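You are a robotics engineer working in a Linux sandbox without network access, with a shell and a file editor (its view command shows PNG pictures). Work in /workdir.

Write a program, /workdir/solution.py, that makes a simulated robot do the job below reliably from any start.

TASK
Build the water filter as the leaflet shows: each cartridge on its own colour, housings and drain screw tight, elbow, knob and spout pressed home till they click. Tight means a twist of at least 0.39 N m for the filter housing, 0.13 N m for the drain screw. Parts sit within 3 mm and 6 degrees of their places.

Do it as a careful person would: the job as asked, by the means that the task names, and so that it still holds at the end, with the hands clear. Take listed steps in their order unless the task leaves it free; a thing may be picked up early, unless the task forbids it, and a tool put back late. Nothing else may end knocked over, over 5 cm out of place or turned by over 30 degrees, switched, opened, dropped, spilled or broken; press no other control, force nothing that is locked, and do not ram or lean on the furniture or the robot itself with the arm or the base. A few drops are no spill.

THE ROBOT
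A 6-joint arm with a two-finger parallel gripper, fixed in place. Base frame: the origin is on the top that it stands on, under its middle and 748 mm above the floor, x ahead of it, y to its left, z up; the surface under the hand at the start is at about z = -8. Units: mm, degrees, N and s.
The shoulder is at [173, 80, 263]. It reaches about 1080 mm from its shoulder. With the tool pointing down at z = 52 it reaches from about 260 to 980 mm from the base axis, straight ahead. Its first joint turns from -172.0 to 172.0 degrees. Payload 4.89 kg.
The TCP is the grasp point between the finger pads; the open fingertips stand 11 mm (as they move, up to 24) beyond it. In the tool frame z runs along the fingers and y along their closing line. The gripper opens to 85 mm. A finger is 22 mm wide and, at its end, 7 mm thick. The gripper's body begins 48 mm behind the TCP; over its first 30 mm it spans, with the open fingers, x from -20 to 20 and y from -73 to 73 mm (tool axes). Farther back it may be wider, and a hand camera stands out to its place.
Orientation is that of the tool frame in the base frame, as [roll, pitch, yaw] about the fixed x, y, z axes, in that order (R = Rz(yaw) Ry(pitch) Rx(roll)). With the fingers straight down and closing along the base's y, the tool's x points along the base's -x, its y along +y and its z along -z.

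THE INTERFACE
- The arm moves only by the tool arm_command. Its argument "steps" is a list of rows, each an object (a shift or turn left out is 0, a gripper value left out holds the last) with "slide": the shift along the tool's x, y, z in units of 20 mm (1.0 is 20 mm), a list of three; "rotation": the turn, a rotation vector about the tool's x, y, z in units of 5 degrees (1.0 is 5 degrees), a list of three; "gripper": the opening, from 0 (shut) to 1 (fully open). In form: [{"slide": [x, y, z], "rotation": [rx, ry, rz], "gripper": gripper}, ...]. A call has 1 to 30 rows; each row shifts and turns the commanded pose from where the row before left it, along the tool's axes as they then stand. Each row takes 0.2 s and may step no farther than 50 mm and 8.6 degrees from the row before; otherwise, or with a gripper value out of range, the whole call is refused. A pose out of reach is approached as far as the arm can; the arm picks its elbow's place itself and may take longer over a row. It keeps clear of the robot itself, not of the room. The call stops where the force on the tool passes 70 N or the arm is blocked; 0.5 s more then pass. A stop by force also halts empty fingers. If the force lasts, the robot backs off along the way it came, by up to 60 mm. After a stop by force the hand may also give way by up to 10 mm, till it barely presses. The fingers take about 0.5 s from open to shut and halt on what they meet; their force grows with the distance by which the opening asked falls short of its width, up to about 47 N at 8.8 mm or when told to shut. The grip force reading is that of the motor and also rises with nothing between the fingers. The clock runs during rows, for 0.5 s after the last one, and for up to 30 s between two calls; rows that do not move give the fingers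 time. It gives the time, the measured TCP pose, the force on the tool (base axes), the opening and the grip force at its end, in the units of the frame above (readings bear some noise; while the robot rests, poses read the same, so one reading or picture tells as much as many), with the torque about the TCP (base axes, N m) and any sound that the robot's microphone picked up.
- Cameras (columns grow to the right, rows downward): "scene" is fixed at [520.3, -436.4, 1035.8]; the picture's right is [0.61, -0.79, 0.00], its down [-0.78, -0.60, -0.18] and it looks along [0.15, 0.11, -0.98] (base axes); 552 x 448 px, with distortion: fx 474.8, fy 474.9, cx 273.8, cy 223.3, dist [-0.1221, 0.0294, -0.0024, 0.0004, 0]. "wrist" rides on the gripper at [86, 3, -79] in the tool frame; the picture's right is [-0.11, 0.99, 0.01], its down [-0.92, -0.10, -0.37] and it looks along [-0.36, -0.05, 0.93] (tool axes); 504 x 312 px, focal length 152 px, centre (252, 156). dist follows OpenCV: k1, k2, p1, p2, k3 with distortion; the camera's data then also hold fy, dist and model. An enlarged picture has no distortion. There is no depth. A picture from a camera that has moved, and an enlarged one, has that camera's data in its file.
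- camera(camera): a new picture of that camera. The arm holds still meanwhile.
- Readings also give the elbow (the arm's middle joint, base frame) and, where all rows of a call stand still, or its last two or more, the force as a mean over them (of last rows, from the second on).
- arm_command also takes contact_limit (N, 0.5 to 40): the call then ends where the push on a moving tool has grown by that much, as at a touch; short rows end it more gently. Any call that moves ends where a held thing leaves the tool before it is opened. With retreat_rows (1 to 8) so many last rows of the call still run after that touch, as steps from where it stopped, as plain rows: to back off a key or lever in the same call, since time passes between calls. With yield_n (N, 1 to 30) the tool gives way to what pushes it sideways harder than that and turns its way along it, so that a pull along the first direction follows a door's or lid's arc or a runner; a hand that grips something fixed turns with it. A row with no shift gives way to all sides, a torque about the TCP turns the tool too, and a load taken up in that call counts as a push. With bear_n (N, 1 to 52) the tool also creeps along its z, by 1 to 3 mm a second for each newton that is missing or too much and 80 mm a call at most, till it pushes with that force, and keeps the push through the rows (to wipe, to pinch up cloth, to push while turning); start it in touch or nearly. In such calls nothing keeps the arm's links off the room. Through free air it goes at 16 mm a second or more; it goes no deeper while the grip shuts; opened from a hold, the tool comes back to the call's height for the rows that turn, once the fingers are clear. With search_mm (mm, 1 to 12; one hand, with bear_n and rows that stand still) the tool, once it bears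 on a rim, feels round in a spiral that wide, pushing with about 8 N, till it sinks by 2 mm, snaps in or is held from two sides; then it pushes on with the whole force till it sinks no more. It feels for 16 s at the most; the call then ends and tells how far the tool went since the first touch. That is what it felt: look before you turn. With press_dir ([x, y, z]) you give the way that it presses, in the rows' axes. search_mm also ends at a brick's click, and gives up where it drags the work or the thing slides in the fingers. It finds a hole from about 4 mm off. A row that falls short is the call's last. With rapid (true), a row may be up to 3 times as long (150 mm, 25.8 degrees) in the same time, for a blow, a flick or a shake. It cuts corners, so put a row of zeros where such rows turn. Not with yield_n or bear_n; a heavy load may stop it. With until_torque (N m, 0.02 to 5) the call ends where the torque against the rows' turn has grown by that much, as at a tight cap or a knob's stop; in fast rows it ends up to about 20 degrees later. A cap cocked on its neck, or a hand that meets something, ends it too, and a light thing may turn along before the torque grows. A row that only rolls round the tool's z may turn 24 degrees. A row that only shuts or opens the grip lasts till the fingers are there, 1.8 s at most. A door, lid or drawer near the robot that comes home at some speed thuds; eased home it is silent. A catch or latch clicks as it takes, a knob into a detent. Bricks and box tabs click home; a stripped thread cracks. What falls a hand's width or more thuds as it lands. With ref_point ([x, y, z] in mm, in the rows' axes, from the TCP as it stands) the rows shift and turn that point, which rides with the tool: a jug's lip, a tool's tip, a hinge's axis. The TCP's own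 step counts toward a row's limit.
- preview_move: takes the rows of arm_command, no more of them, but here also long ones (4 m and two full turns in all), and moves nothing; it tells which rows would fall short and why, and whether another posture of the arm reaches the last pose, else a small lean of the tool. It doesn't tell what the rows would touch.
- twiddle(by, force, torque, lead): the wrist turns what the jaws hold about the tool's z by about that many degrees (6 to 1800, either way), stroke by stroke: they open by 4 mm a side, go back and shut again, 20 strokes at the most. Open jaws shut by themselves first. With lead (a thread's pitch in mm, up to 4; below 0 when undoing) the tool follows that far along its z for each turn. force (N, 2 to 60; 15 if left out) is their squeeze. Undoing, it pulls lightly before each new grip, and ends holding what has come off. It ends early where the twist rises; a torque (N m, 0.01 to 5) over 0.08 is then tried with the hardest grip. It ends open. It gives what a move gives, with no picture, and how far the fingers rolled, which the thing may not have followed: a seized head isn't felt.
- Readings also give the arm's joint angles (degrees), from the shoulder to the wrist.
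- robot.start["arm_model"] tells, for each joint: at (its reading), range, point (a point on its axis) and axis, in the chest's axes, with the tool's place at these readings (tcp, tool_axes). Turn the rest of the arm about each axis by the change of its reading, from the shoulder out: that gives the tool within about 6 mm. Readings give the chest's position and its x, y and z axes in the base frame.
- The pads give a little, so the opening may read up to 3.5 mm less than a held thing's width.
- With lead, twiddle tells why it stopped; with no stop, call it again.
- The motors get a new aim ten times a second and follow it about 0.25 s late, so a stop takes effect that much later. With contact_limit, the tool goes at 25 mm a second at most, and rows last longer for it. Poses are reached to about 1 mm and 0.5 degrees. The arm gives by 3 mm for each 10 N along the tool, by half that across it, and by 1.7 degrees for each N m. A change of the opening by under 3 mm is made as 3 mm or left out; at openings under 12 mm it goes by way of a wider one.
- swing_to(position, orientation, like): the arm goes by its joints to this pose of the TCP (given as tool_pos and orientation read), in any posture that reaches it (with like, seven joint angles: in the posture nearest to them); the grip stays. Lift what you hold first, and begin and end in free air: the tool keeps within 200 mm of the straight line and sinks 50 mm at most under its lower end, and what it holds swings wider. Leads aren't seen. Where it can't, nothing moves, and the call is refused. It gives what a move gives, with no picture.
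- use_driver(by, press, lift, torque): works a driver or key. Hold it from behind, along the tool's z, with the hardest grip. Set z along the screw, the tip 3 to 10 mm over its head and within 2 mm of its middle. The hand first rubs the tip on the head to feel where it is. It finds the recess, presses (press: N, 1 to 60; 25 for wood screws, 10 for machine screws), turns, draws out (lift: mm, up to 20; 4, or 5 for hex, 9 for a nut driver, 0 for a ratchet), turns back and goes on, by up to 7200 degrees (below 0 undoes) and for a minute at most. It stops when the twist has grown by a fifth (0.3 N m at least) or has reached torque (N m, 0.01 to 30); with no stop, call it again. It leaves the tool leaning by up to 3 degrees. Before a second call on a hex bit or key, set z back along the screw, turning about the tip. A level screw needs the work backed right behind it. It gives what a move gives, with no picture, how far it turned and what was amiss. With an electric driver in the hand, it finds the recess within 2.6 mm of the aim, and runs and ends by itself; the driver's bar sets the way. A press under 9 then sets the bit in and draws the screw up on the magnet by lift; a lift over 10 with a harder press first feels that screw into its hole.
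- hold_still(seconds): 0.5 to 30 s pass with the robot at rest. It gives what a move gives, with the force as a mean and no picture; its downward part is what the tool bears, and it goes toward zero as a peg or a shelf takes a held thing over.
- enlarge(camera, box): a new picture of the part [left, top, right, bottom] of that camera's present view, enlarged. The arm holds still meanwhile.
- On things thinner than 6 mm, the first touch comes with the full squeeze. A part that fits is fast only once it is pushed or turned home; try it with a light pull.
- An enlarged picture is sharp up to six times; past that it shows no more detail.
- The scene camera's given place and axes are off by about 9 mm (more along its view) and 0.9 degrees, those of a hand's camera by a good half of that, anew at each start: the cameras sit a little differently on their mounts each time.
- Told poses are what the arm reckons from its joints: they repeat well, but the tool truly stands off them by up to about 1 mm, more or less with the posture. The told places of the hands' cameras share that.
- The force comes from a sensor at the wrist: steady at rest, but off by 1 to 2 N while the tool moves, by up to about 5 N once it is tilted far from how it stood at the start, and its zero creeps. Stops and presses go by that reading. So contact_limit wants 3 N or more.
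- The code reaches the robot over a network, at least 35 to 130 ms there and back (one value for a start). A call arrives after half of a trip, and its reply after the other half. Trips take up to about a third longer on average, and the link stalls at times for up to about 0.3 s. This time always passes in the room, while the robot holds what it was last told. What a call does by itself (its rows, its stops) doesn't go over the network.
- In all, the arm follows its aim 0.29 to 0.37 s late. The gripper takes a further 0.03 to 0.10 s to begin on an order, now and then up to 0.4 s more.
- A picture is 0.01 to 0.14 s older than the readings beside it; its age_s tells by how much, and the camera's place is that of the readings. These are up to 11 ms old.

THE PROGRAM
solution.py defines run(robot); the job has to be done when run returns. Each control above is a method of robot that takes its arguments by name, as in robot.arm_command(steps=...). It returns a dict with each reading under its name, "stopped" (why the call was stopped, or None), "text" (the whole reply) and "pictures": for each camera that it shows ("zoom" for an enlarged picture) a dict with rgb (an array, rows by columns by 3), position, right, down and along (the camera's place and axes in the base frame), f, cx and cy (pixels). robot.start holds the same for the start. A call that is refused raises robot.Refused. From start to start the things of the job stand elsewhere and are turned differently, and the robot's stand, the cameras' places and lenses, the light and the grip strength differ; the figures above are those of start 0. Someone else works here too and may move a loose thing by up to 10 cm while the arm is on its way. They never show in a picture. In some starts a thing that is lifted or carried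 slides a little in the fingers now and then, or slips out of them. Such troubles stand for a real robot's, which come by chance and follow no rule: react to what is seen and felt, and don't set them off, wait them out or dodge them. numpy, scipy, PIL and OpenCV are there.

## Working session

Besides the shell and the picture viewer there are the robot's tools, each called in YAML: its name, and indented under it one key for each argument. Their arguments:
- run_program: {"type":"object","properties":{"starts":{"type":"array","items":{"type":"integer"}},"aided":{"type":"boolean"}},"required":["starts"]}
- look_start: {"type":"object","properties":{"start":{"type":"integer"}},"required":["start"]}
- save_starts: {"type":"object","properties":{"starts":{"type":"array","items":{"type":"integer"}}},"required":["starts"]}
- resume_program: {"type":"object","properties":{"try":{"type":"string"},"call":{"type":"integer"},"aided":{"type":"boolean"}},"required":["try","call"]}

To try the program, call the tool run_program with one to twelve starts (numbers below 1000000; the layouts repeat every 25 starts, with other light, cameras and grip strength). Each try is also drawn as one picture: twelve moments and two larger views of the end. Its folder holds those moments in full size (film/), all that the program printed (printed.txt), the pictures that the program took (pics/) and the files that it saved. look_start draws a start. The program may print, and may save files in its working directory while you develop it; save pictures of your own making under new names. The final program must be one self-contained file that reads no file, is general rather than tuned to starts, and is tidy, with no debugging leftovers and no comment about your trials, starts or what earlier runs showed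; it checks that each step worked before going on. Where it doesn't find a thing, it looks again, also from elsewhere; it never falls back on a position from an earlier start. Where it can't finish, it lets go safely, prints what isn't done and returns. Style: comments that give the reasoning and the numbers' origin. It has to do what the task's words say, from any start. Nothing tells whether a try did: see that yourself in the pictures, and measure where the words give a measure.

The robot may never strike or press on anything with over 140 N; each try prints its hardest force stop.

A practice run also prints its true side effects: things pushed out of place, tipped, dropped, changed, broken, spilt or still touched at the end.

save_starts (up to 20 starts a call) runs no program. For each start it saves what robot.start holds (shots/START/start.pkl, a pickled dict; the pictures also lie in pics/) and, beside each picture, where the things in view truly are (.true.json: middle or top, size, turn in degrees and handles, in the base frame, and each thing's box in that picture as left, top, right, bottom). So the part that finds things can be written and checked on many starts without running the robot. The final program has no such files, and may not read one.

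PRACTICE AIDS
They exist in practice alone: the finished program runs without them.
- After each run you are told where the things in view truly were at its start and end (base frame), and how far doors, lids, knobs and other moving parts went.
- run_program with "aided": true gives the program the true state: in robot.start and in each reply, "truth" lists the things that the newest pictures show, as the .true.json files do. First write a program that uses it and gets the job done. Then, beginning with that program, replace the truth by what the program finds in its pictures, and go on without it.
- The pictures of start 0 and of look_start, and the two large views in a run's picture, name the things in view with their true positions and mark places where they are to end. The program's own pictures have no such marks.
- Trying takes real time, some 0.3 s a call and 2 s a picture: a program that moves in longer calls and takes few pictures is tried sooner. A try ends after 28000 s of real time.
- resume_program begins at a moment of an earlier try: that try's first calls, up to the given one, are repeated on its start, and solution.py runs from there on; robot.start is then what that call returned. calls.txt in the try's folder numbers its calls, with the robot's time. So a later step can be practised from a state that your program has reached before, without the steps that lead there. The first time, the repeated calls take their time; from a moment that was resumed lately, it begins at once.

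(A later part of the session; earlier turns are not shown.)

```bash
cd /workdir && cat src/a_geometry.py src/b_arm.py src/c_parts.py
```

```text
import collections
import functools
import heapq
import itertools
import operator

import cv2
import numpy as np
from scipy import ndimage
from scipy.spatial.distance import cdist
from scipy.spatial.transform import Rotation

# --------------------------------------------------------------------------------------------------
# Geometry. Lengths are in mm and angles in degrees throughout.
# --------------------------------------------------------------------------------------------------

EX, EY, UP = np.eye(3)


def unit(v):
    v = np.asarray(v, float)
    return v / np.maximum(np.linalg.norm(v, axis=-1, keepdims=True), 1e-9)


def dot(a, b):
    return np.einsum('...i,...i', a, b)


def cross(a, b):
    """As np.cross, which is slow for single vectors."""
    return np.array([a[1] * b[2] - a[2] * b[1], a[2] * b[0] - a[0] * b[2], a[0] * b[1] - a[1] * b[0]])


def dist(a, b):
    return float(np.linalg.norm(np.subtract(a, b)))


def turn(vector):
    """The rotation matrix of a rotation vector."""
    return cv2.Rodrigues(np.radians(np.asarray(vector, float)))[0]


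def turn_vector(matrix):
    return np.degrees(Rotation.from_matrix(matrix).as_rotvec())


def level(angle):
    """The level unit vector with that heading."""
    return np.array([np.cos(np.radians(angle)), np.sin(np.radians(angle)), 0.0])


def spokes(count):
    return np.array([level(360 * k / count) for k in range(count)])


def heading(v):
    return float(np.degrees(np.arctan2(v[1], v[0])))


def wrap(angle):
    return (angle + 180.0) % 360.0 - 180.0


def angle_between(a, b):
    return float(np.degrees(np.arccos(np.clip(unit(a) @ unit(b), -1, 1))))


def swing_onto(a, b):
    """The least rotation that takes direction a to direction b."""
    return turn(unit(cross(a, b)) * angle_between(a, b))


def across(axis):
    """Two unit vectors square to the axis and to each other."""
    u = unit(cross(axis, EX if abs(axis[0]) < 0.9 else EY))
    return u, cross(axis, u)


class Pose:
    """A frame: its origin p, and its axes as the columns of R."""

    def __init__(self, p=(0, 0, 0), R=np.eye(3)):
        self.p, self.R = np.array(p, float), np.array(R, float)
        self.x, self.y, self.z = self.R.T

    def __matmul__(self, other):
        if isinstance(other, Pose):
            return Pose(self @ other.p, self.R @ other.R)
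        return np.asarray(other) @ self.R.T + self.p

    def inverse(self):
        return Pose(-self.R.T @ self.p, self.R.T)

    def local(self, points):
        return (np.asarray(points) - self.p) @ self.R

    def shifted(self, by):
        return Pose(self.p + by, self.R)

    def turned(self, matrix, about=None):
        about = self.p if about is None else about
        return Pose(about + matrix @ (self.p - about), matrix @ self.R)

    def toward(self, other, share):
        return Pose(self.p + share * (other.p - self.p),
                    self.R @ turn(share * turn_vector(self.R.T @ other.R)))

    def angle_to(self, other):
        return float(np.degrees(np.arccos(np.clip((np.sum(self.R * other.R) - 1) / 2, -1, 1))))


# Sight lines that graze a solid by less than this pass it, so that it doesn't hide its own outline.
GRAZE = 0.15


class Rod:
    """A cylinder or cone from a to b (points, or heights on the z axis), perhaps with a bore.

    rims tells which of its ends show as a line in a picture; a clear rod hides nothing; lobes is
    the share by which the radius swells and shrinks, eight times round; a domed rod is round at b.
    """

    def __init__(self, a, b, radius, end_radius=None, bore=0.0, rims=(0, 1), clear=False, lobes=0.0, domed=False):
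        self.a, self.b = (v * UP if np.isscalar(v) else np.array(v, float) for v in (a, b))
        self.radii = np.array([radius, radius if end_radius is None else end_radius], float)
        self.bore, self.rims, self.clear, self.lobes, self.domed = bore, rims, clear, lobes, domed
        self.length, self.axis = dist(self.a, self.b), unit(self.b - self.a)
        self.middle = (self.a + self.b) / 2
        self.reach = float(np.hypot(self.length / 2, self.radii.max()))

    def placed(self, pose, scale=1.0):
        return Rod(pose @ (self.a * scale), pose @ (self.b * scale), *self.radii * scale,
                   self.bore * scale, self.rims, self.clear, self.lobes, self.domed)

    def distance(self, points):
        """How far the points are from the solid; below zero inside it."""
        d = points - self.a
        t = d @ self.axis
        r = np.sqrt(np.maximum(dot(d, d) - t * t, 0))
        radial = r - self.radii[0] - np.diff(self.radii) * np.clip(t / self.length, 0, 1)
        if self.bore:
            radial = np.maximum(radial, self.bore - r)
        axial = np.abs(t - self.length / 2) - self.length / 2
        return (np.hypot(np.maximum(radial, 0), np.maximum(axial, 0))
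                + np.minimum(np.maximum(radial, axial), 0))

    def hides(self, points, eye):
        """Which points it hides: their sight lines run between its ends, mantle and bore."""
        if self.clear:
            return np.zeros(len(points), bool)
        start, ray = points - self.a, eye - points
        height, climb = start @ self.axis, ray @ self.axis + 1e-9
        ends = (np.array([[GRAZE], [self.length - GRAZE]]) - height) / climb
        start, ray = start - np.outer(height, self.axis), ray - np.outer(climb, self.axis)
        speed = dot(ray, ray) + 1e-9
        nearest = -dot(start, ray) / speed
        miss = dot(start, start) - nearest ** 2 * speed
        outer, inner = (np.sqrt(np.maximum(radius ** 2 - miss, 0) / speed)
                        for radius in (self.radii.min() - GRAZE, self.bore and self.bore + GRAZE))
        enter = np.maximum(np.maximum(ends.min(axis=0), nearest - outer), 0)
        leave = np.minimum(np.minimum(ends.max(axis=0), nearest + outer), 1)
        return (enter < leave) & ((enter < nearest - inner) | (leave > nearest + inner))

    def circle(self, share, radius, spacing):
        """Points round the axis at that share of the length, and their tangents."""
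        u, v = across(self.axis)
        angles = np.linspace(0, 2 * np.pi, max(6, int(2 * np.pi * radius / spacing)), endpoint=False)
        angles = angles[:, None]
        out, along = np.cos(angles) * u + np.sin(angles) * v, np.cos(angles) * v - np.sin(angles) * u
        return (self.a + share * (self.b - self.a) + radius * (1 - self.lobes * np.cos(8 * angles)) * out,
                along + 8 * self.lobes * np.sin(8 * angles) * out)

    def lines(self, eye, spacing):
        """Points and tangents of its rims and of its two flanks as seen from the eye."""
        for end in self.rims:
            for radius in filter(None, (self.radii[end], self.bore)):
                yield self.circle(end, radius, spacing)
        if self.domed:
            yield Rod(self.b, eye, 0).circle(0, self.radii[1], spacing)
        height = (eye - self.a) @ self.axis
        aside = eye - self.a - height * self.axis
        slope = (self.radii[1] - self.radii[0]) / self.length
        cosine = (self.radii[0] + slope * height) / max(np.linalg.norm(aside), 1e-6)
        # A foreshortened flank gets fewer points, so that it counts as much as it shows.
        count = round(self.length * np.linalg.norm(aside) / dist(eye, self.a) / spacing)
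        if abs(cosine) < 1 and count:
            shares = (np.arange(count)[:, None] + 0.5) / count
            for sine in np.sqrt(1 - cosine ** 2) * np.array([-1, 1]):
                out = cosine * unit(aside) + sine * cross(self.axis, unit(aside))
                first, last = self.a + self.radii[0] * out, self.b + self.radii[1] * out
                yield first + shares * (last - first), np.tile(unit(last - first), (count, 1))

    def skin(self, spacing):
        """Points spread over its mantle and its end faces."""
        shares = np.linspace(0, 1, int(self.length / spacing) + 2)
        rings = [(share, np.interp(share, (0, 1), self.radii)) for share in shares]
        rings += [(end, radius) for end in self.rims
                  for radius in np.arange(self.radii[end] - spacing, self.bore, -spacing)]
        return np.concatenate([self.circle(*ring, spacing)[0] for ring in rings])


class Box:
    """A box between two corners that are given in a frame."""

    def __init__(self, low, high, pose=Pose()):
        self.pose = Pose(pose @ (np.add(low, high) / 2), pose.R)
        self.half = np.abs(np.subtract(high, low)) / 2
        self.middle, self.reach = self.pose.p, float(np.linalg.norm(self.half))

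    def placed(self, pose, scale=1.0):
        return Box(-self.half * scale, self.half * scale, pose @ Pose(self.middle * scale, self.pose.R))

    def distance(self, points):
        d = np.abs(self.pose.local(points)) - self.half
        return np.linalg.norm(np.maximum(d, 0), axis=-1) + np.minimum(d.max(axis=-1), 0)

    def hides(self, points, eye):
        start = self.pose.local(points)
        faces = (np.array([-1, 1])[:, None, None] * (self.half - GRAZE) - start) / (
            self.pose.local(eye) - start + 1e-9)
        return np.maximum(faces.min(axis=0).max(axis=1), 0) < np.minimum(faces.max(axis=0).min(axis=1), 1)


def hidden(points, eye, solids):
    """Which of the points lie behind one of the solids."""
    covered = np.zeros(len(points), bool)
    if len(points):
        rays = unit(points - eye)
        for solid in solids:
            toward = solid.middle - eye
            if toward @ toward - max((rays @ toward).max(), 0) ** 2 < solid.reach ** 2:
                covered |= solid.hides(points, eye)
    return covered


class Shape:
    """A part's solid, made of rods, in the part's own frame."""

    def __init__(self, rods, scale=1.0):
        self.rods = [rod.placed(Pose(), scale) for rod in rods]
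        self.skin = np.concatenate([rod.skin(6.0) for rod in self.rods])
        self.middle = (self.skin.min(axis=0) + self.skin.max(axis=0)) / 2
        self.reach = float(np.linalg.norm(self.skin - self.middle, axis=1).max())
        self.longest = np.eye(3)[np.ptp(self.skin, axis=0).argmax()]

    def outline(self, pose, eye, spacing):
        """Points and tangents of the lines that it shows to the eye when it stands at the pose."""
        eye = pose.local(eye)
        lines = [line for rod in self.rods for line in rod.lines(eye, spacing)]
        points, tangents = (np.concatenate(column) for column in zip(*lines))
        seen = ~hidden(points, eye, self.rods)
        return pose @ points[seen], tangents[seen] @ pose.R.T


# --------------------------------------------------------------------------------------------------
# The arm: kinematics, its bulk, and moves along a list of poses.
# --------------------------------------------------------------------------------------------------

FULL_OPENING = 85.0
PAD_LENGTH, PAD_WIDTH = 37.0, 22.0


class Trouble(Exception):
    """A step didn't work out; the caller looks again and tries anew."""


class Blocked(Trouble):
    """The hand met something where there was thought to be room."""


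def tool_axes(azimuth, tilt=0.0):
    """Jaws level, the camera toward azimuth; a tilt above 0 points the fingers that way too."""
    x = level(azimuth)
    return np.column_stack([x, cross(-UP, x), -UP]) @ turn(EY * tilt)


def tip_length(opening):
    """How far the fingertips stand beyond the TCP: 11 mm open and 24 shut, on links of 57 mm."""
    return float(np.sqrt(57.0 ** 2 - (opening / 2 - 5.5) ** 2) - 32.7)


def beads(a, b, radius, spacing=None):
    """A row of spheres (x, y, z, radius) from a to b."""
    count = int(dist(a, b) / (spacing or radius)) + 2
    return np.c_[np.linspace(a, b, count), np.full(count, radius)]


def carried(pose, spheres):
    return np.column_stack([pose @ spheres[:, :3], spheres[:, 3]])


class Kinematics:
    """Closed-form kinematics of the elbow-up posture that the arm starts in."""

    def __init__(self, start):
        model = start['arm_model']
        points, side = np.array(model['point']), np.array(model['axis'][1])
        self.origin = points[0] + start['chest position']
        self.upper, self.fore = dist(points[0], points[3]), dist(points[3], points[4])
        self.shoulder_offset, self.fore_offset, self.offset = (points[[1, 4, 5]] - points[0]) @ side
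        to_tcp = np.array(model['tcp']) - points[5]
        self.link, self.hand = (abs(to_tcp @ model['axis'][joint]) for joint in (5, 6))
        # The third of the seven listed joints is a dummy. The limits keep the arm off its stops
        # and off its singular postures: the straight elbow and the aligned wrist.
        self.low, self.high = np.delete(np.array(model['range']), 2, axis=0).T + [[4], [-4]]
        self.low[2], self.low[4], self.high[4] = 10.0, 18.0, 162.0

    def joints(self, pose):
        """The joint angles for a pose of the TCP, or None where it is out of reach."""
        centre = pose.p - self.hand * pose.z - self.origin
        radius = np.hypot(*centre[:2])
        if radius < 1.2 * self.offset:
            return None
        q1 = heading(centre) - np.degrees(np.arcsin(self.offset / radius))
        out, side = level(q1), level(q1 + 90)
        pitch = np.arctan2(-pose.z @ out, -pose.z[2])
        link = np.cos(pitch) * out - np.sin(pitch) * UP
        u, z = (centre - self.link * link) @ np.c_[out, UP]
        cosine = (u * u + z * z - self.upper ** 2 - self.fore ** 2) / (2 * self.upper * self.fore)
        if abs(cosine) > 1:
            return None
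        q3 = np.arccos(cosine)
        q2 = np.arctan2(u, z) - np.arctan2(self.fore * np.sin(q3), self.upper + self.fore * cosine)
        q5 = np.arccos(np.clip(pose.z @ side, -1, 1))
        q6 = np.arctan2(pose.y @ link, -pose.x @ link)
        q = np.r_[q1, np.degrees([q2, q3, q2 + q3 - pitch, q5, q6])]
        return q if np.all((q >= self.low) & (q <= self.high)) else None

    def chain(self, q):
        """The elbow, the three points of the wrist, and the pose of the TCP."""
        out, side = level(q[0]), level(q[0] + 90)
        a, b, pitch = np.radians([q[1], q[1] + q[2], q[1] + q[2] - q[3]])
        elbow = self.origin + self.fore_offset * side + self.upper * (np.sin(a) * out + np.cos(a) * UP)
        first = elbow + self.fore * (np.sin(b) * out + np.cos(b) * UP)
        second = first + (self.offset - self.fore_offset) * side
        link = np.cos(pitch) * out - np.sin(pitch) * UP
        third = second + self.link * link
        z = turn(-link * q[4]) @ side
        R = np.column_stack([-link, cross(link, z), z]) @ turn(UP * q[5])
        return (elbow, first, second, third), Pose(third + self.hand * z, R)

    def bulk(self, q):
        """Forearm and wrist as spheres, and upper arm and forearm as rods for the hand to avoid."""
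        (elbow, first, second, third), pose = self.chain(q)
        side = level(q[0] + 90)
        # Each wrist housing juts out behind its joint.
        spheres = [beads(elbow, first, 48), beads(first - 20 * side, second, 48, 30),
                   beads(second - 25 * unit(third - second), third, 48, 30),
                   beads(third - 25 * pose.z, third, 48, 30)]
        upper = self.origin + self.shoulder_offset * side, elbow + (self.shoulder_offset - self.fore_offset) * side
        return np.concatenate(spheres), [Rod(*upper, 65), Rod(elbow, first, 50)]


@functools.lru_cache
def hand_spheres(opening, lens):
    """The hand as spheres in the tool frame, as measured in pictures of it from two sides."""
    half, tip = opening / 2, tip_length(opening)
    finger = [beads((x, half + 3.5, tip - 3.5), (x, half + 3.5, tip - 36), 3.8, 5) for x in (-7.5, 0, 7.5)]
    finger += [beads((0, half + 8, tip - 13), (0, half + 8, tip - 40), 7)]
    for x in (-7, 7):
        finger += [beads((x, half + 9, tip - 47), (x, half + 26, tip - 50), 8.5),
                   beads((x, half + 26, tip - 50), (x, 58 + opening / 10, -68 - opening / 4), 8.5),
                   beads((1.6 * x, half + 9, tip - 47), (1.6 * x, 13, -80), 8)]
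    finger = np.concatenate(finger)
    camera = lens.p - 16 * lens.z
    return np.concatenate([
        finger, finger * (1, -1, 1, 1),
        beads((0, -12, -70), (0, 12, -70), 22, 12), beads((0, -24, -88), (0, 24, -88), 23, 16),
        beads((0, 0, -128), (0, 0, -220), 42, 20), beads((-38, 0, -102), (-38, 0, -110), 26),
        beads(camera - 5 * lens.x, camera + 5 * lens.x, 22), beads(camera, (38, 0, -122), 14)])


class Arm:
    """Moves the robot and keeps its latest readings."""

    def __init__(self, robot):
        self.robot = robot
        self.kinematics = Kinematics(robot.start)
        self.heard, self.zero = '', 0.0
        self.note(robot.start)
        # Rows add up from the commanded pose, which under load is not the measured one.
        self.aim = self.pose

    def note(self, reply):
        self.pose = Pose(reply['tool_pos'],
                         Rotation.from_euler('xyz', reply['orientation'], degrees=True).as_matrix())
        self.q = np.delete(np.array(reply['joint angles'], float), 2)
        self.force = np.array(reply['contact_force'], float)
        self.torque = np.array(reply['wrist_torque'], float)
        self.opening, self.squeeze = reply['grip_width'], reply['grasp_force']
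        self.stopped = reply['stopped']
        self.heard += str(reply.get('heard', ''))

    def command(self, rows, **options):
        self.note(self.robot.arm_command(steps=rows, **options))

    def unloaded(self):
        """In free air the tool is where it was told to be."""
        self.aim = self.pose

    def trim(self):
        """In free air, before a touch: have the next move make up for the arm's miss, as far as that repeats."""
        self.aim = self.aim.toward(self.pose, 0.6)
        # The force reads off by up to 5 N, according to how the tool is tilted.
        self.zero = float(np.clip(self.force[2], -6, 6))

    def follow(self, goals, step=40.0, swing=7.0, **options):
        """Go straight from pose to pose, by at most step and swing a row. False if stopped.

        A number among the poses sets the opening.
        """
        rows, way = [], [self.aim]
        for goal in goals:
            start = way[-1]
            if not isinstance(goal, Pose):
                rows.append({'gripper': float(np.clip(goal / FULL_OPENING, 0, 1))})
                way.append(start)
                continue
            count = max(1, int(np.ceil(max(dist(start.p, goal.p) / step, start.angle_to(goal) / swing) - 1e-3)))
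            for k in range(count):
                here, there = way[-1], start.toward(goal, (k + 1) / count)
                rows.append({'slide': (here.local(there.p) / 20).round(6).tolist(),
                             'rotation': (turn_vector(here.R.T @ there.R) / 5).round(6).tolist()})
                way.append(there)
        for first in range(0, len(rows), 30):
            leg = way[first:first + 31]
            self.command(rows[first:first + 30], **options)
            self.aim = leg[-1]
            if self.stopped:
                # A stop leaves the commanded pose on the path, as far along as the tool got.
                fine = [a.toward(b, share) for a, b in zip(leg, leg[1:]) for share in np.linspace(0, 1, 21)]
                self.aim = min(fine, key=lambda at: dist(at.p, self.pose.p) + at.angle_to(self.pose))
                return False
        return True

    def shift(self, by, **options):
        return self.follow([self.aim.shifted(by)], **options)

    def screwing(self, angle, advance=0.0):
        """Poses that roll the tool on by that angle, and advance it along its z."""
        shares = np.linspace(0, 1, 2 + int(abs(angle) / 120))[1:]
        return [self.aim @ Pose(share * advance * UP, turn(share * angle * UP)) for share in shares]

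    def grip(self, opening):
        self.follow([opening, self.aim])

    def rest(self):
        """Stand still for a moment: only then do force and torque read true."""
        self.command([{}, {}])

    def bear(self, force):
        """Press straight down. Giving way to the sides keeps the arm's flexing from dragging the base."""
        self.command([{}] * 4, bear_n=min(max(force + self.zero, 1), 52), press_dir=(-self.pose.R[2]).tolist(), yield_n=2)
        self.unloaded()


# --------------------------------------------------------------------------------------------------
# The kit. Its sizes were measured in close pictures and are given for a base plate 240 mm long;
# the whole kit scales with the plate, which is measured anew each time.
# --------------------------------------------------------------------------------------------------

PLATE = Box((-120, -60, 0), (120, 60, 26.6))
PLATE_TOP, DISC_TOP, PORT_TOP, BOSS_TOP = 26.6, 37.2, 38.1, 42.0
BOSS_PITCH, BOSS_RADIUS = 76.0, 22.4
BOSSES = [np.array([x, 23.73, 0]) for x in (0, -BOSS_PITCH, BOSS_PITCH)]
PORTS = [np.array([x, -39.69, 0]) for x in (-100, -38, 38, 100)]
BOSS_RODS = [Rod(PLATE_TOP, BOSS_TOP, 22.0, bore=19.1, rims=(1,)),
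             Rod(DISC_TOP - 0.4, DISC_TOP, 16.8, bore=10.0, rims=(1,))]
PORT_RODS = [Rod(PLATE_TOP, PORT_TOP, 9.45, rims=(1,))]
BASE_RODS = ([rod.placed(Pose(at)) for at in BOSSES for rod in BOSS_RODS]
             + [rod.placed(Pose(at)) for at in PORTS for rod in PORT_RODS])
BOSS_CORES = [Rod(PLATE_TOP, DISC_TOP - 0.5, 19.1, bore=6.5).placed(Pose(at)) for at in BOSSES]

# The rings wait on a ridge, the tubes and the spout in a rack; heights are over the table.
RIDGE_TOP = 10.6
RACK = Box((-113, -57, 0), (113, 57, 15.3))
RACK_TUBES = np.array([(x, -36.5, 3.3) for x in (-93, -31, 31)])
RACK_SPOUT = np.array([93.5, 0, 6.0])

# A leaflet is a board that leans back, with a scale of its own.
BOARD_WIDTH, BOARD_HEIGHT, BOARD_LEAN = 389.0, 279.0, 30.0

# The fingertips reach this far beyond the point at which a part is gripped.
GRIP_DEPTH = 8.0


def lying(height, roll=0.0):
    """A part's pose on its side, its axis along x at that height."""
    return Pose(height * UP, turn(EY * 90) @ turn(UP * roll))


def tipped(height, angle):
    """A part's pose when tipped over by that angle, its foot at that height."""
    return Pose(height * UP, turn(EY * angle))


class Kind:
    """A kind of part, in its own frame: z up its axis from its foot.

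    tone: how it stands out in a picture, at the height and radius that core gives.
    rests: its poses on a flat top, the usual ones first.
    grips: (x, z, width, closing) for the point between the pads and their closing line, None where
    any across the axis will do; the better ones first.
    heights: of its foot over the table where it meets its seat, where it comes to rest in it, and
    when it is home; then by how much it may seem to stand higher than that and still be in its seat.
    period: the turn about z after which it looks the same, 0 if it is round.
    """

    def __init__(self, name, rods, tone, core, rests, grips, heights, period=0, two_ended=False):
        self.name, self.rods, self.tone, self.core = name, rods, tone, core
        self.rests, self.grips, self.period, self.two_ended = rests, grips, period, two_ended
        self.entry, self.rest, self.home, self.slack = heights


def cartridge(colour, tone):
    return Kind(colour + ' cartridge', [Rod(0, 81.5, 18, bore=6.8)], tone, (78, 10), [Pose(), lying(18)],
                [(0, 70, 36, None), (0, 58, 36, None)], (TUBE_TOP, 38.1, 38.1, 3), two_ended=True)


TUBE_TOP = PLATE_TOP + 95
PUSH_FIT = (PORT_TOP, 29.6, 27.6, 4)
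HOOK = [(22.2 - 22.2 * np.cos(a), 0, 100.9 + 22.2 * np.sin(a)) for a in np.linspace(0, np.pi, 9)]

# A ring is pinched by its wall. The inner finger can't pass the boss, so it falls the last bit.
RING = Kind('seal ring', [Rod(1.05, 3.45, 26.2, bore=22.8)], 'red', (2.3, 24.5), [Pose()],
            [(23.6, GRIP_DEPTH + 0.7, 5.2, EX)], (BOSS_TOP, BOSS_TOP + 1, PLATE_TOP, 3), two_ended=True)
TUBE = Kind('core tube', [Rod(0, 95, 6.05, bore=3.75)], None, (48, 0), [Pose(), lying(6)],
            [(0, 82, 12.2, None), (0, 66, 12.2, None)], (DISC_TOP, PLATE_TOP, PLATE_TOP, 5), two_ended=True)
CARTRIDGES = [cartridge('white', 'light'), cartridge('black', 'dark'), cartridge('orange', 'yellow')]
HOUSING = Kind('housing', [Rod(0, 12.5, 26.3, bore=23.4), Rod(12.5, 92, 25.4, rims=(), clear=True),
                           Rod(92, 96.7, 25.4, 19, rims=(), clear=True), Rod(96.7, 108.4, 16.3),
                           Rod(108.4, 110, 16.3, 13, rims=(), clear=True)],
               'light', (103, 5), [Pose(), lying(25.8), tipped(110, 180)],
               [(0, 108.5, 33.2, None), (0, 76, 50.6, None), (0, 55, 50.6, None)], (TUBE_TOP, 39.3, 31.5, 7))
SCREW = Kind('drain screw', [Rod(0, 10.1, 4.5, rims=(0,)), Rod(10.1, 22.2, 10)], 'yellow', (16, 3),
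             [Pose(), lying(10), tipped(2.7, 56), tipped(23, 180)],
             [(0, 22, 19.8, None), (0, 17, 19.8, None), (0, 11, 19.8, None), (0, 11.3, 22.6, UP)], (PORT_TOP, 35, 27.6, 4))
KNOB = Kind('knob', [Rod(0, 10.9, 4.5, rims=(0,)), Rod(10.9, 24.8, 12, lobes=0.05),
                     Rod(24.8, 27.2, 12, 10.2, rims=(1,), lobes=0.05)], 'dark', (18, 3),
            [Pose(), lying(12.2), tipped(2.6, 51), tipped(27.2, 180)], 
            [(0, 22, 24.7, EX), (0, 13.6, 24.7, EX), (0, 13.6, 27.2, UP)], PUSH_FIT, period=45)
# On its side the elbow rolls by 6 degrees, till its outlet touches the table.
ELBOW = Kind('elbow', [Rod(0, 10.2, 4.5, rims=(0,)), Rod(10.2, 31, 8.1, rims=(0,)), Rod(31, 33.6, 8.1, 5.4),
                       Rod((0, 0, 24.5), (18.9, 0, 24.5), 6.3, rims=(1,))], 'light', (23, 2),
             [lying(7.7, 84), lying(7.7, -84), tipped(2, 48), tipped(33.6, 180), tipped(18.9, 90), Pose()],
             [(5.4, 24.5, 28.5, EX), (0, 24.5, 16.2, EY), (5.4, 17, 28.5, EX), (2, 16.8, 33.6, UP)], PUSH_FIT, period=360)
SPOUT = Kind('spout', [Rod(0, 10, 4.5, rims=(0,)), Rod(10, 35, 7.9), Rod(35, 100.9, 4.25, rims=())]
             + [Rod(a, b, 4.25, rims=(), domed=True) for a, b in zip(HOOK, HOOK[1:])]
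             + [Rod(HOOK[-1], (44.4, 0, 91), 4.25, rims=(1,))], None, (60, 0),
             [lying(7, 86), lying(7, -86)],
             [(0, 100, 8.5, EY), (0, 82, 8.5, None), (0, 62, 8.5, None)], PUSH_FIT, period=360)
```

```bash
cd /workdir && cat src/g_plan.py
```

```text
# --------------------------------------------------------------------------------------------------
# Planning: how to hold a part, where to look from, and how to get there without touching anything.
# --------------------------------------------------------------------------------------------------

ROOM = 12.0  # more room than this round the hand is no better
STRADDLE = 16.0  # the jaws come down this much wider than what they are to grip
RELEASE = 10.0  # and open by this much to let go
LIFT = 20.0  # a straight lift that frees a part from any hole that it stands in
CLUTTER = 110.0  # a loose thing that has been moved unseen may stand this high over the table
DETOUR = 20.0  # the cost of setting a part down to grip it anew; an easy move costs about 10

Move = collections.namedtuple('Move', 'cost grasp goal')
cost_of = operator.attrgetter('cost')


def slant(tool):
    """The cost of leaning the hand: an upright one grips deepest and sees best."""
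    return (angle_between(tool.z, -UP) / 25) ** 2


class Obstacles:
    def __init__(self, solids):
        self.solids = solids
        self.middles = np.reshape([solid.middle for solid in solids], (-1, 3))
        self.reaches = np.reshape([solid.reach for solid in solids], (-1, 1))

    def gaps(self, spheres):
        """How near the spheres come to each of the solids that are close by."""
        near = cdist(self.middles, spheres[:, :3]) < self.reaches + spheres[:, 3] + 2 * ROOM
        return [(solid.distance(spheres[row, :3]) - spheres[row, 3]).min()
                for solid, row in zip(self.solids, near) if row.any()]


class Grasp:
    """A pose of the tool on a part, and the part's width there."""

    def __init__(self, tool, part_pose, width, cost):
        self.tool, self.width, self.cost = tool, width, cost
        self.hold = tool.inverse() @ part_pose
        self.opening = min(width + STRADDLE, FULL_OPENING)


class Planner:
    def __init__(self, arm, camera, bench):
        self.arm, self.kinematics, self.lens, self.bench = arm, arm.kinematics, camera.lens, bench

    def body(self, opening, load=()):
        """The hand, and the points of what it holds, as spheres in the tool frame."""
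        hand = hand_spheres(opening, self.lens)
        # Only the fingertips are meant to come close to things; the rest is also less well measured.
        return np.concatenate([hand + np.outer(hand[:, 2] < -20, (0, 0, 0, 3)),
                               np.c_[np.reshape(load, (-1, 3)), np.ones(len(load))]])

    def gaps(self, pose, q, body, obstacles):
        """The gaps round hand and arm."""
        body = carried(pose, body)
        arm, links = self.kinematics.bulk(q)
        return np.array(obstacles.gaps(np.concatenate([body, arm + (0, 0, 0, 10)]))
                        + [(link.distance(body[:, :3]) - body[:, 3]).min() for link in links])

    def strain(self, pose, body, obstacles):
        """A cost for being near things and near the joints' limits; infinite where it can't be."""
        q = self.kinematics.joints(pose)
        if q is None:
            return np.inf
        gaps = self.gaps(pose, q, body, obstacles)
        if gaps.min() < 0.5:
            return np.inf
        spare = np.minimum(q - self.kinematics.low, self.kinematics.high - q)
        return (np.sum(np.maximum(ROOM / gaps - 1, 0)) + np.sum(np.maximum(20 - spare, 0) ** 2) / 30
                + abs(q[5]) / 120)

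    def height(self, pose, body):
        return (body[:, :3] @ pose.R[2] - body[:, 3]).min() + pose.p[2] - self.bench.table

    def lifted(self, pose, by):
        """The pose that much higher, and drawn in as far as the arm's reach then asks."""
        for inward in np.r_[0, np.geomspace(3, 300, 30)]:
            higher = pose.shifted(by * UP - inward * level(heading(pose.p)))
            if self.kinematics.joints(higher) is not None:
                return higher
        return pose

    def rise(self, pose, body, height, back=0.0, spacing=15.0):
        """Poses that lead back along the fingers and then up, till all of the body is that high."""
        way = [pose.shifted(-by * pose.z) for by in np.arange(0, back + 1, spacing)]
        climb = height - self.height(way[-1], body)
        count = int(np.ceil(climb / spacing - 0.1))
        return way + [self.lifted(way[-1], climb * (k + 1) / count) for k in range(count)]

    def way_out(self, pose, opening, obstacles, height):
        """The cost and the poses of the better way for the open hand to go from the pose, or to come."""
        body, best = self.body(opening), (np.inf, None)
        for back in (0.0, 45.0):
            worst, way = 0.0, self.rise(pose, body, height, back)
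            for at in way:
                worst = max(worst, back / 45 + self.strain(at, body, obstacles))
                if worst >= best[0]:
                    break
            if worst < best[0] or not back:
                best = worst, way
        return best

    def route(self, start, goal, body, obstacles):
        """Poses that lead up, across by the joints, and down to the goal, and whether each is tight."""
        best = (-np.inf, None)
        for height in ([0] if dist(start.p[:2], goal.p[:2]) < 100 else []) + [CLUTTER + 30, 190, 250, 330]:
            up, down = self.rise(start, body, height, spacing=30), self.rise(goal, body, height, spacing=30)[::-1]
            first, last = (self.kinematics.joints(pose) for pose in (up[-1], down[0]))
            first = self.arm.q if first is None else first
            if last is None:
                continue
            over = [self.kinematics.chain(q)[1] for q in np.linspace(first, last, 21)]
            rows = sum(max(dist(a.p, b.p) / 36, a.angle_to(b) / 6.3) for a, b in zip(over, over[1:]))
            over = [self.kinematics.chain(q)[1] for q in np.linspace(first, last, int(rows) + 2)[1:-1]]
            over = [self.lifted(pose, max(height - self.height(pose, body), 0)) for pose in over]
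            # The arm lags and cuts corners on its way across, so it needs more room there.
            way = [(pose, self.least_gap(pose, body, obstacles) - need)
                   for leg, need in ((up[1:] + up[1:][-1:], 1), (over, 18), (down[:1] + down, 1)) for pose in leg]
            least = min(spare for _, spare in way)
            if least > best[0]:
                best = least, [(pose, spare < 0) for pose, spare in way + way[-1:]]
            if least >= 0:
                break
        if best[0] < -17:
            raise Trouble('no free way there')
        return best[1]

    def least_gap(self, pose, body, obstacles):
        q = self.kinematics.joints(pose)
        return -99.0 if q is None else self.gaps(pose, q, body, obstacles).min()

    def viewpoint(self, points, body, part, earlier, distance):
        """A pose that shows the points, which may be the part's, from another side than the earlier eyes."""
        target, options = points.mean(axis=0), []
        points = points[::len(points) // 40 + 1]
        # These sight lines (in the tool frame) pass the open fingers and lie well inside the picture.
        sights = unit([(-0.3, 0, 1), (0.1, 0, 1), (-0.2, 0.55, 1), (-0.2, -0.55, 1)])
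        for azimuth, tilt, sight, far in itertools.product(range(0, 360, 30), range(-45, 46, 15), sights, (1, 1.4)):
            axes = tool_axes(heading(self.arm.pose.y) + azimuth, tilt)
            eye = target - far * distance * axes @ sight
            pose = Pose(eye - axes @ self.lens.p, axes)
            q = self.kinematics.joints(pose)
            if q is not None:
                alike = sum(max(45 - angle_between(eye - target, other - target), 0) for other in earlier)
                flat = max(angle_between(eye - target, UP) - 30, 0)
                options.append((np.abs(q - self.arm.q).max() / 10 + alike / 2 + flat / 3 + 5 * far, eye, pose))
        solids, obstacles = self.bench.solids(part), Obstacles(self.bench.obstacles(self.bench.held))
        best = (np.inf, None)
        for cost, eye, pose in sorted(options, key=lambda option: option[0]):
            if cost < best[0] and self.height(pose, body) > CLUTTER:
                cost += 30 * hidden(points, eye, solids).mean()
                if cost < best[0] and self.least_gap(pose, body, obstacles) > 20:
                    best = cost, pose
        if best[1] is None:
            raise Trouble('no place to look from')
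        return best[1]

    def grasps(self, part, pose, grips):
        """Every way to grip the part at that pose with the jaws level."""
        # In a cramped spot the jaws may turn the part as they shut, and take it with the pads' edges.
        skews, asides = ((0, -15, 15, -30, 30), (0, -6, 6)) if part.cramped else ((0,), (0,))
        for (rank, (x, z, width, closing)), twin, skew in itertools.product(enumerate(grips), part.twins(pose), skews):
            width, point = width * part.scale, twin @ (part.scale * np.array([x, 0, z]))
            twin, floor = twin.turned(turn(UP * skew), point), self.bench.floor_at(point)
            first = heading(twin.R.T @ cross(UP, twin.z))
            lines = [level(first + angle) for angle in range(0, 360, 15)] if closing is None else [closing, -closing]
            for line, tilt, aside in itertools.product(lines @ twin.R.T, range(-60, 61, 10), asides):
                if abs(line[2]) < (0.2 if closing is None else 0.39):
                    axes = tool_axes(heading(line) + 90, tilt)
                    tip = point + axes @ (aside, 0, GRIP_DEPTH * part.scale)
                    # The lower corner of a tilted pad has to stay off what the part lies on.
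                    tip[2] = max(tip[2], floor + 1.1 + PAD_WIDTH / 2 * abs(axes[2, 0]))
                    tool = Pose(tip - tip_length(width) * axes[:, 2], axes)
                    failures = sum(tool.angle_to(other) < 25 for other in part.failed_grasps)
                    # The camera has to see the spout's foot to bring it to its port, and then its hook to turn it true.
                    blind = part.kind is SPOUT and tool.x @ twin.x * (-1 if part.seated else 1) > 0.45
                    yield Grasp(tool, twin, width,
                                2 * rank + slant(tool) + 6 * failures + 15 * blind + abs(skew) + 2 * abs(aside))

    def picks(self, part, pose, grasps, others):
        """Those of the grasps that the hand can get to among the other solids, the best first."""
        around, including = Obstacles(others), Obstacles(others + part.solids(pose))
        queue = [(grasp.cost, number, 0, grasp) for number, grasp in enumerate(grasps)
                 if self.kinematics.joints(grasp.tool.shifted(LIFT * UP)) is not None]
        # Each further check can only add to a grasp's cost, so it is made only for the best so far.
        heapq.heapify(queue)
        while queue and queue[0][0] < np.inf:
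            _, number, checks, grasp = heapq.heappop(queue)
            if checks == 0:
                grasp.cost += self.strain(grasp.tool, self.body(grasp.width), around) / 2
            elif checks == 1:
                grasp.cost += self.way_out(grasp.tool, grasp.opening, including, self.hover(part, pose))[0]
            else:
                yield grasp
                continue
            heapq.heappush(queue, (grasp.cost, number, checks + 1, grasp))

    def hover(self, part, pose):
        """The height from which the hand comes down on a part."""
        return max(CLUTTER, (pose @ part.shape.skin)[:, 2].max() + 20 - self.bench.table)

    def put_cost(self, part, grasp, pose, drop, around):
        """The cost of setting the part down at the pose, from that far above, and leaving it."""
        tool, opening = pose @ grasp.hold.inverse(), grasp.width + RELEASE
        cost = self.strain(tool.shifted(drop * UP), self.body(opening), around)
        jutting = np.c_[pose @ part.jutting, np.zeros(len(part.jutting))]
        if cost == np.inf or pose.z[2] > 0.9 and min(around.gaps(jutting), default=ROOM) < 6:
            return np.inf
        including = Obstacles(around.solids + part.solids(pose))
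        return cost + self.way_out(tool, opening, including, self.hover(part, pose))[0]

    def moves(self, part, pose, goal, drop, any_heading=False):
        """Ways to bring the part from the pose to the goal, the best first."""
        period = 0 if any_heading else part.kind.period
        pivot = goal.p if abs(goal.z[2]) > 0.5 else goal @ part.shape.middle
        grasps = []
        for grasp in self.grasps(part, pose, part.kind.grips):
            # A round part that is laid down is rolled so that the hand comes from above.
            rolls = part.kind.period < 360 and abs(goal.z[2]) < 0.5
            grasp.goal = goal @ Pose(R=turn(-UP * heading(grasp.hold.R[2]) * rolls))
            tool = grasp.goal @ grasp.hold.inverse()
            if tool.z[2] < -0.45 and abs(tool.y[2]) < 0.5:
                grasp.cost += slant(tool)
                grasps.append(grasp)
        around, known, best = Obstacles(self.bench.obstacles(part)), {}, {}
        for grasp in self.picks(part, pose, grasps, around.solids):
            if best and grasp.cost > min(map(cost_of, best.values())) + 12 * any_heading:
                break
            facing = heading((grasp.goal @ grasp.hold.inverse()).y)
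            for spin in np.arange(0, 360, period) if period else np.arange(0, 360, 15) - facing:
                put = grasp.goal.turned(turn(UP * spin), pivot)
                tool = put @ grasp.hold.inverse()
                key = (*np.round(np.r_[tool.p / 2, 20 * tool.x]), len(part.jutting) and round(heading(put.y)))
                if key not in known:
                    known[key] = self.put_cost(part, grasp, put, drop, around)
                cost, sector = grasp.cost + known[key], round(heading(put.x + put.z) / 30) % 12
                if cost < best.get(sector, [np.inf])[0]:
                    best[sector] = Move(cost, grasp, put)
        return sorted(best.values(), key=cost_of)

    def moves_aside(self, part):
        return sorted((move for goal in self.bench.spare_poses(part)
                       for move in self.moves(part, part.pose, goal, LIFT, any_heading=True)), key=cost_of)

    def move_to_seat(self, part, pose):
        """The best move into the seat. A part that has to face a certain way may get there by stages."""
        seat, drop = self.bench.seat(part, part.kind.rest), part.scale * (part.kind.entry - part.kind.rest) + LIFT
        moves = self.moves(part, pose, seat, drop) + [Move(np.inf, None, None)]
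        if part.kind.period == 360 and moves[0].cost > 1.5 * DETOUR:
            wrong = pose.angle_to(seat) if dist(pose.p, seat.p) < 9 else 360
            moves += [Move(cost + DETOUR * (1 + put.angle_to(seat) / 180), grasp, put)
                      for cost, grasp, put in self.moves(part, pose, seat, drop, any_heading=True)
                      if put.angle_to(seat) < wrong - 25]
        return min(moves, key=cost_of)

    def next_move(self, part):
        """The move into the seat, or else one to a spot where the part can be gripped better."""
        best = self.move_to_seat(part, part.pose)
        bearable = (3 + (part.kind.period == 360)) * DETOUR
        for move in self.moves_aside(part) if best.cost > bearable else ():
            if move.cost + bearable < best.cost:
                onward = self.move_to_seat(part, move.goal).cost
                best = min(best, move._replace(cost=move.cost + DETOUR + onward), key=cost_of)
        if best.cost > 8 * DETOUR and not part.cramped:
            part.cramped = True
            return self.next_move(part)
        if best.cost == np.inf:
            raise Trouble('no way to grip it')
        return best

    def pick_cost(self, part, more=()):
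        """The cost of just getting hold of the part, perhaps with more solids in the way."""
        grasps = self.grasps(part, part.pose, part.kind.grips) if part.pose else ()
        picks = self.picks(part, part.pose or Pose(), grasps, self.bench.obstacles(part) + list(more))
        return next(map(cost_of, picks), np.inf)

    def hemmed_in(self, part):
        """Whether the part will be much harder to get at once the housings stand on the base."""
        housings = [rod.placed(Pose(self.bench.on_base(at, HOUSING.home)), part.scale)
                    for at in BOSSES for rod in HOUSING.rods]
        return (min(rod.distance(part.middle) for rod in housings) < 150
                and self.pick_cost(part, housings) > self.pick_cost(part) + 2 * DETOUR)

    def way_to_unload(self, part, grasp):
        """The spare pose in which the part, held as it is, is best set down."""
        around, options = Obstacles(self.bench.obstacles(part)), [Move(np.inf, grasp, None)]
        rolls = range(0, 360, part.kind.period or 30)
        for rest, spin, roll in itertools.product(self.bench.spare_poses(part), range(0, 360, 45), rolls):
            goal = rest.turned(turn(UP * spin), rest @ part.shape.middle) @ Pose(R=turn(UP * roll))
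            cost = slant(goal @ grasp.hold.inverse())
            if cost < 8:
                options.append(Move(cost + self.put_cost(part, grasp, goal.shifted(2 * UP), LIFT, around), grasp, goal))
        return min(options, key=cost_of).goal

    def rolls(self, point, opening, obstacles):
        """The widest run of poses, 5 degrees apart, in which the upright hand has room at the point."""
        body, runs = self.body(opening), [[]]
        upright = Pose(point, tool_axes(heading(point) + 180))
        q = self.kinematics.joints(upright)
        for roll in range(-165, 166, 5) if q is not None else ():
            pose = upright @ Pose(R=turn(UP * (roll - q[5])))
            if self.least_gap(pose, body, obstacles) > 0.5:
                runs[-1].append(pose)
            else:
                runs.append([])
        if not any(runs):
            raise Trouble('no room for the hand there')
        return max(runs, key=len)
```

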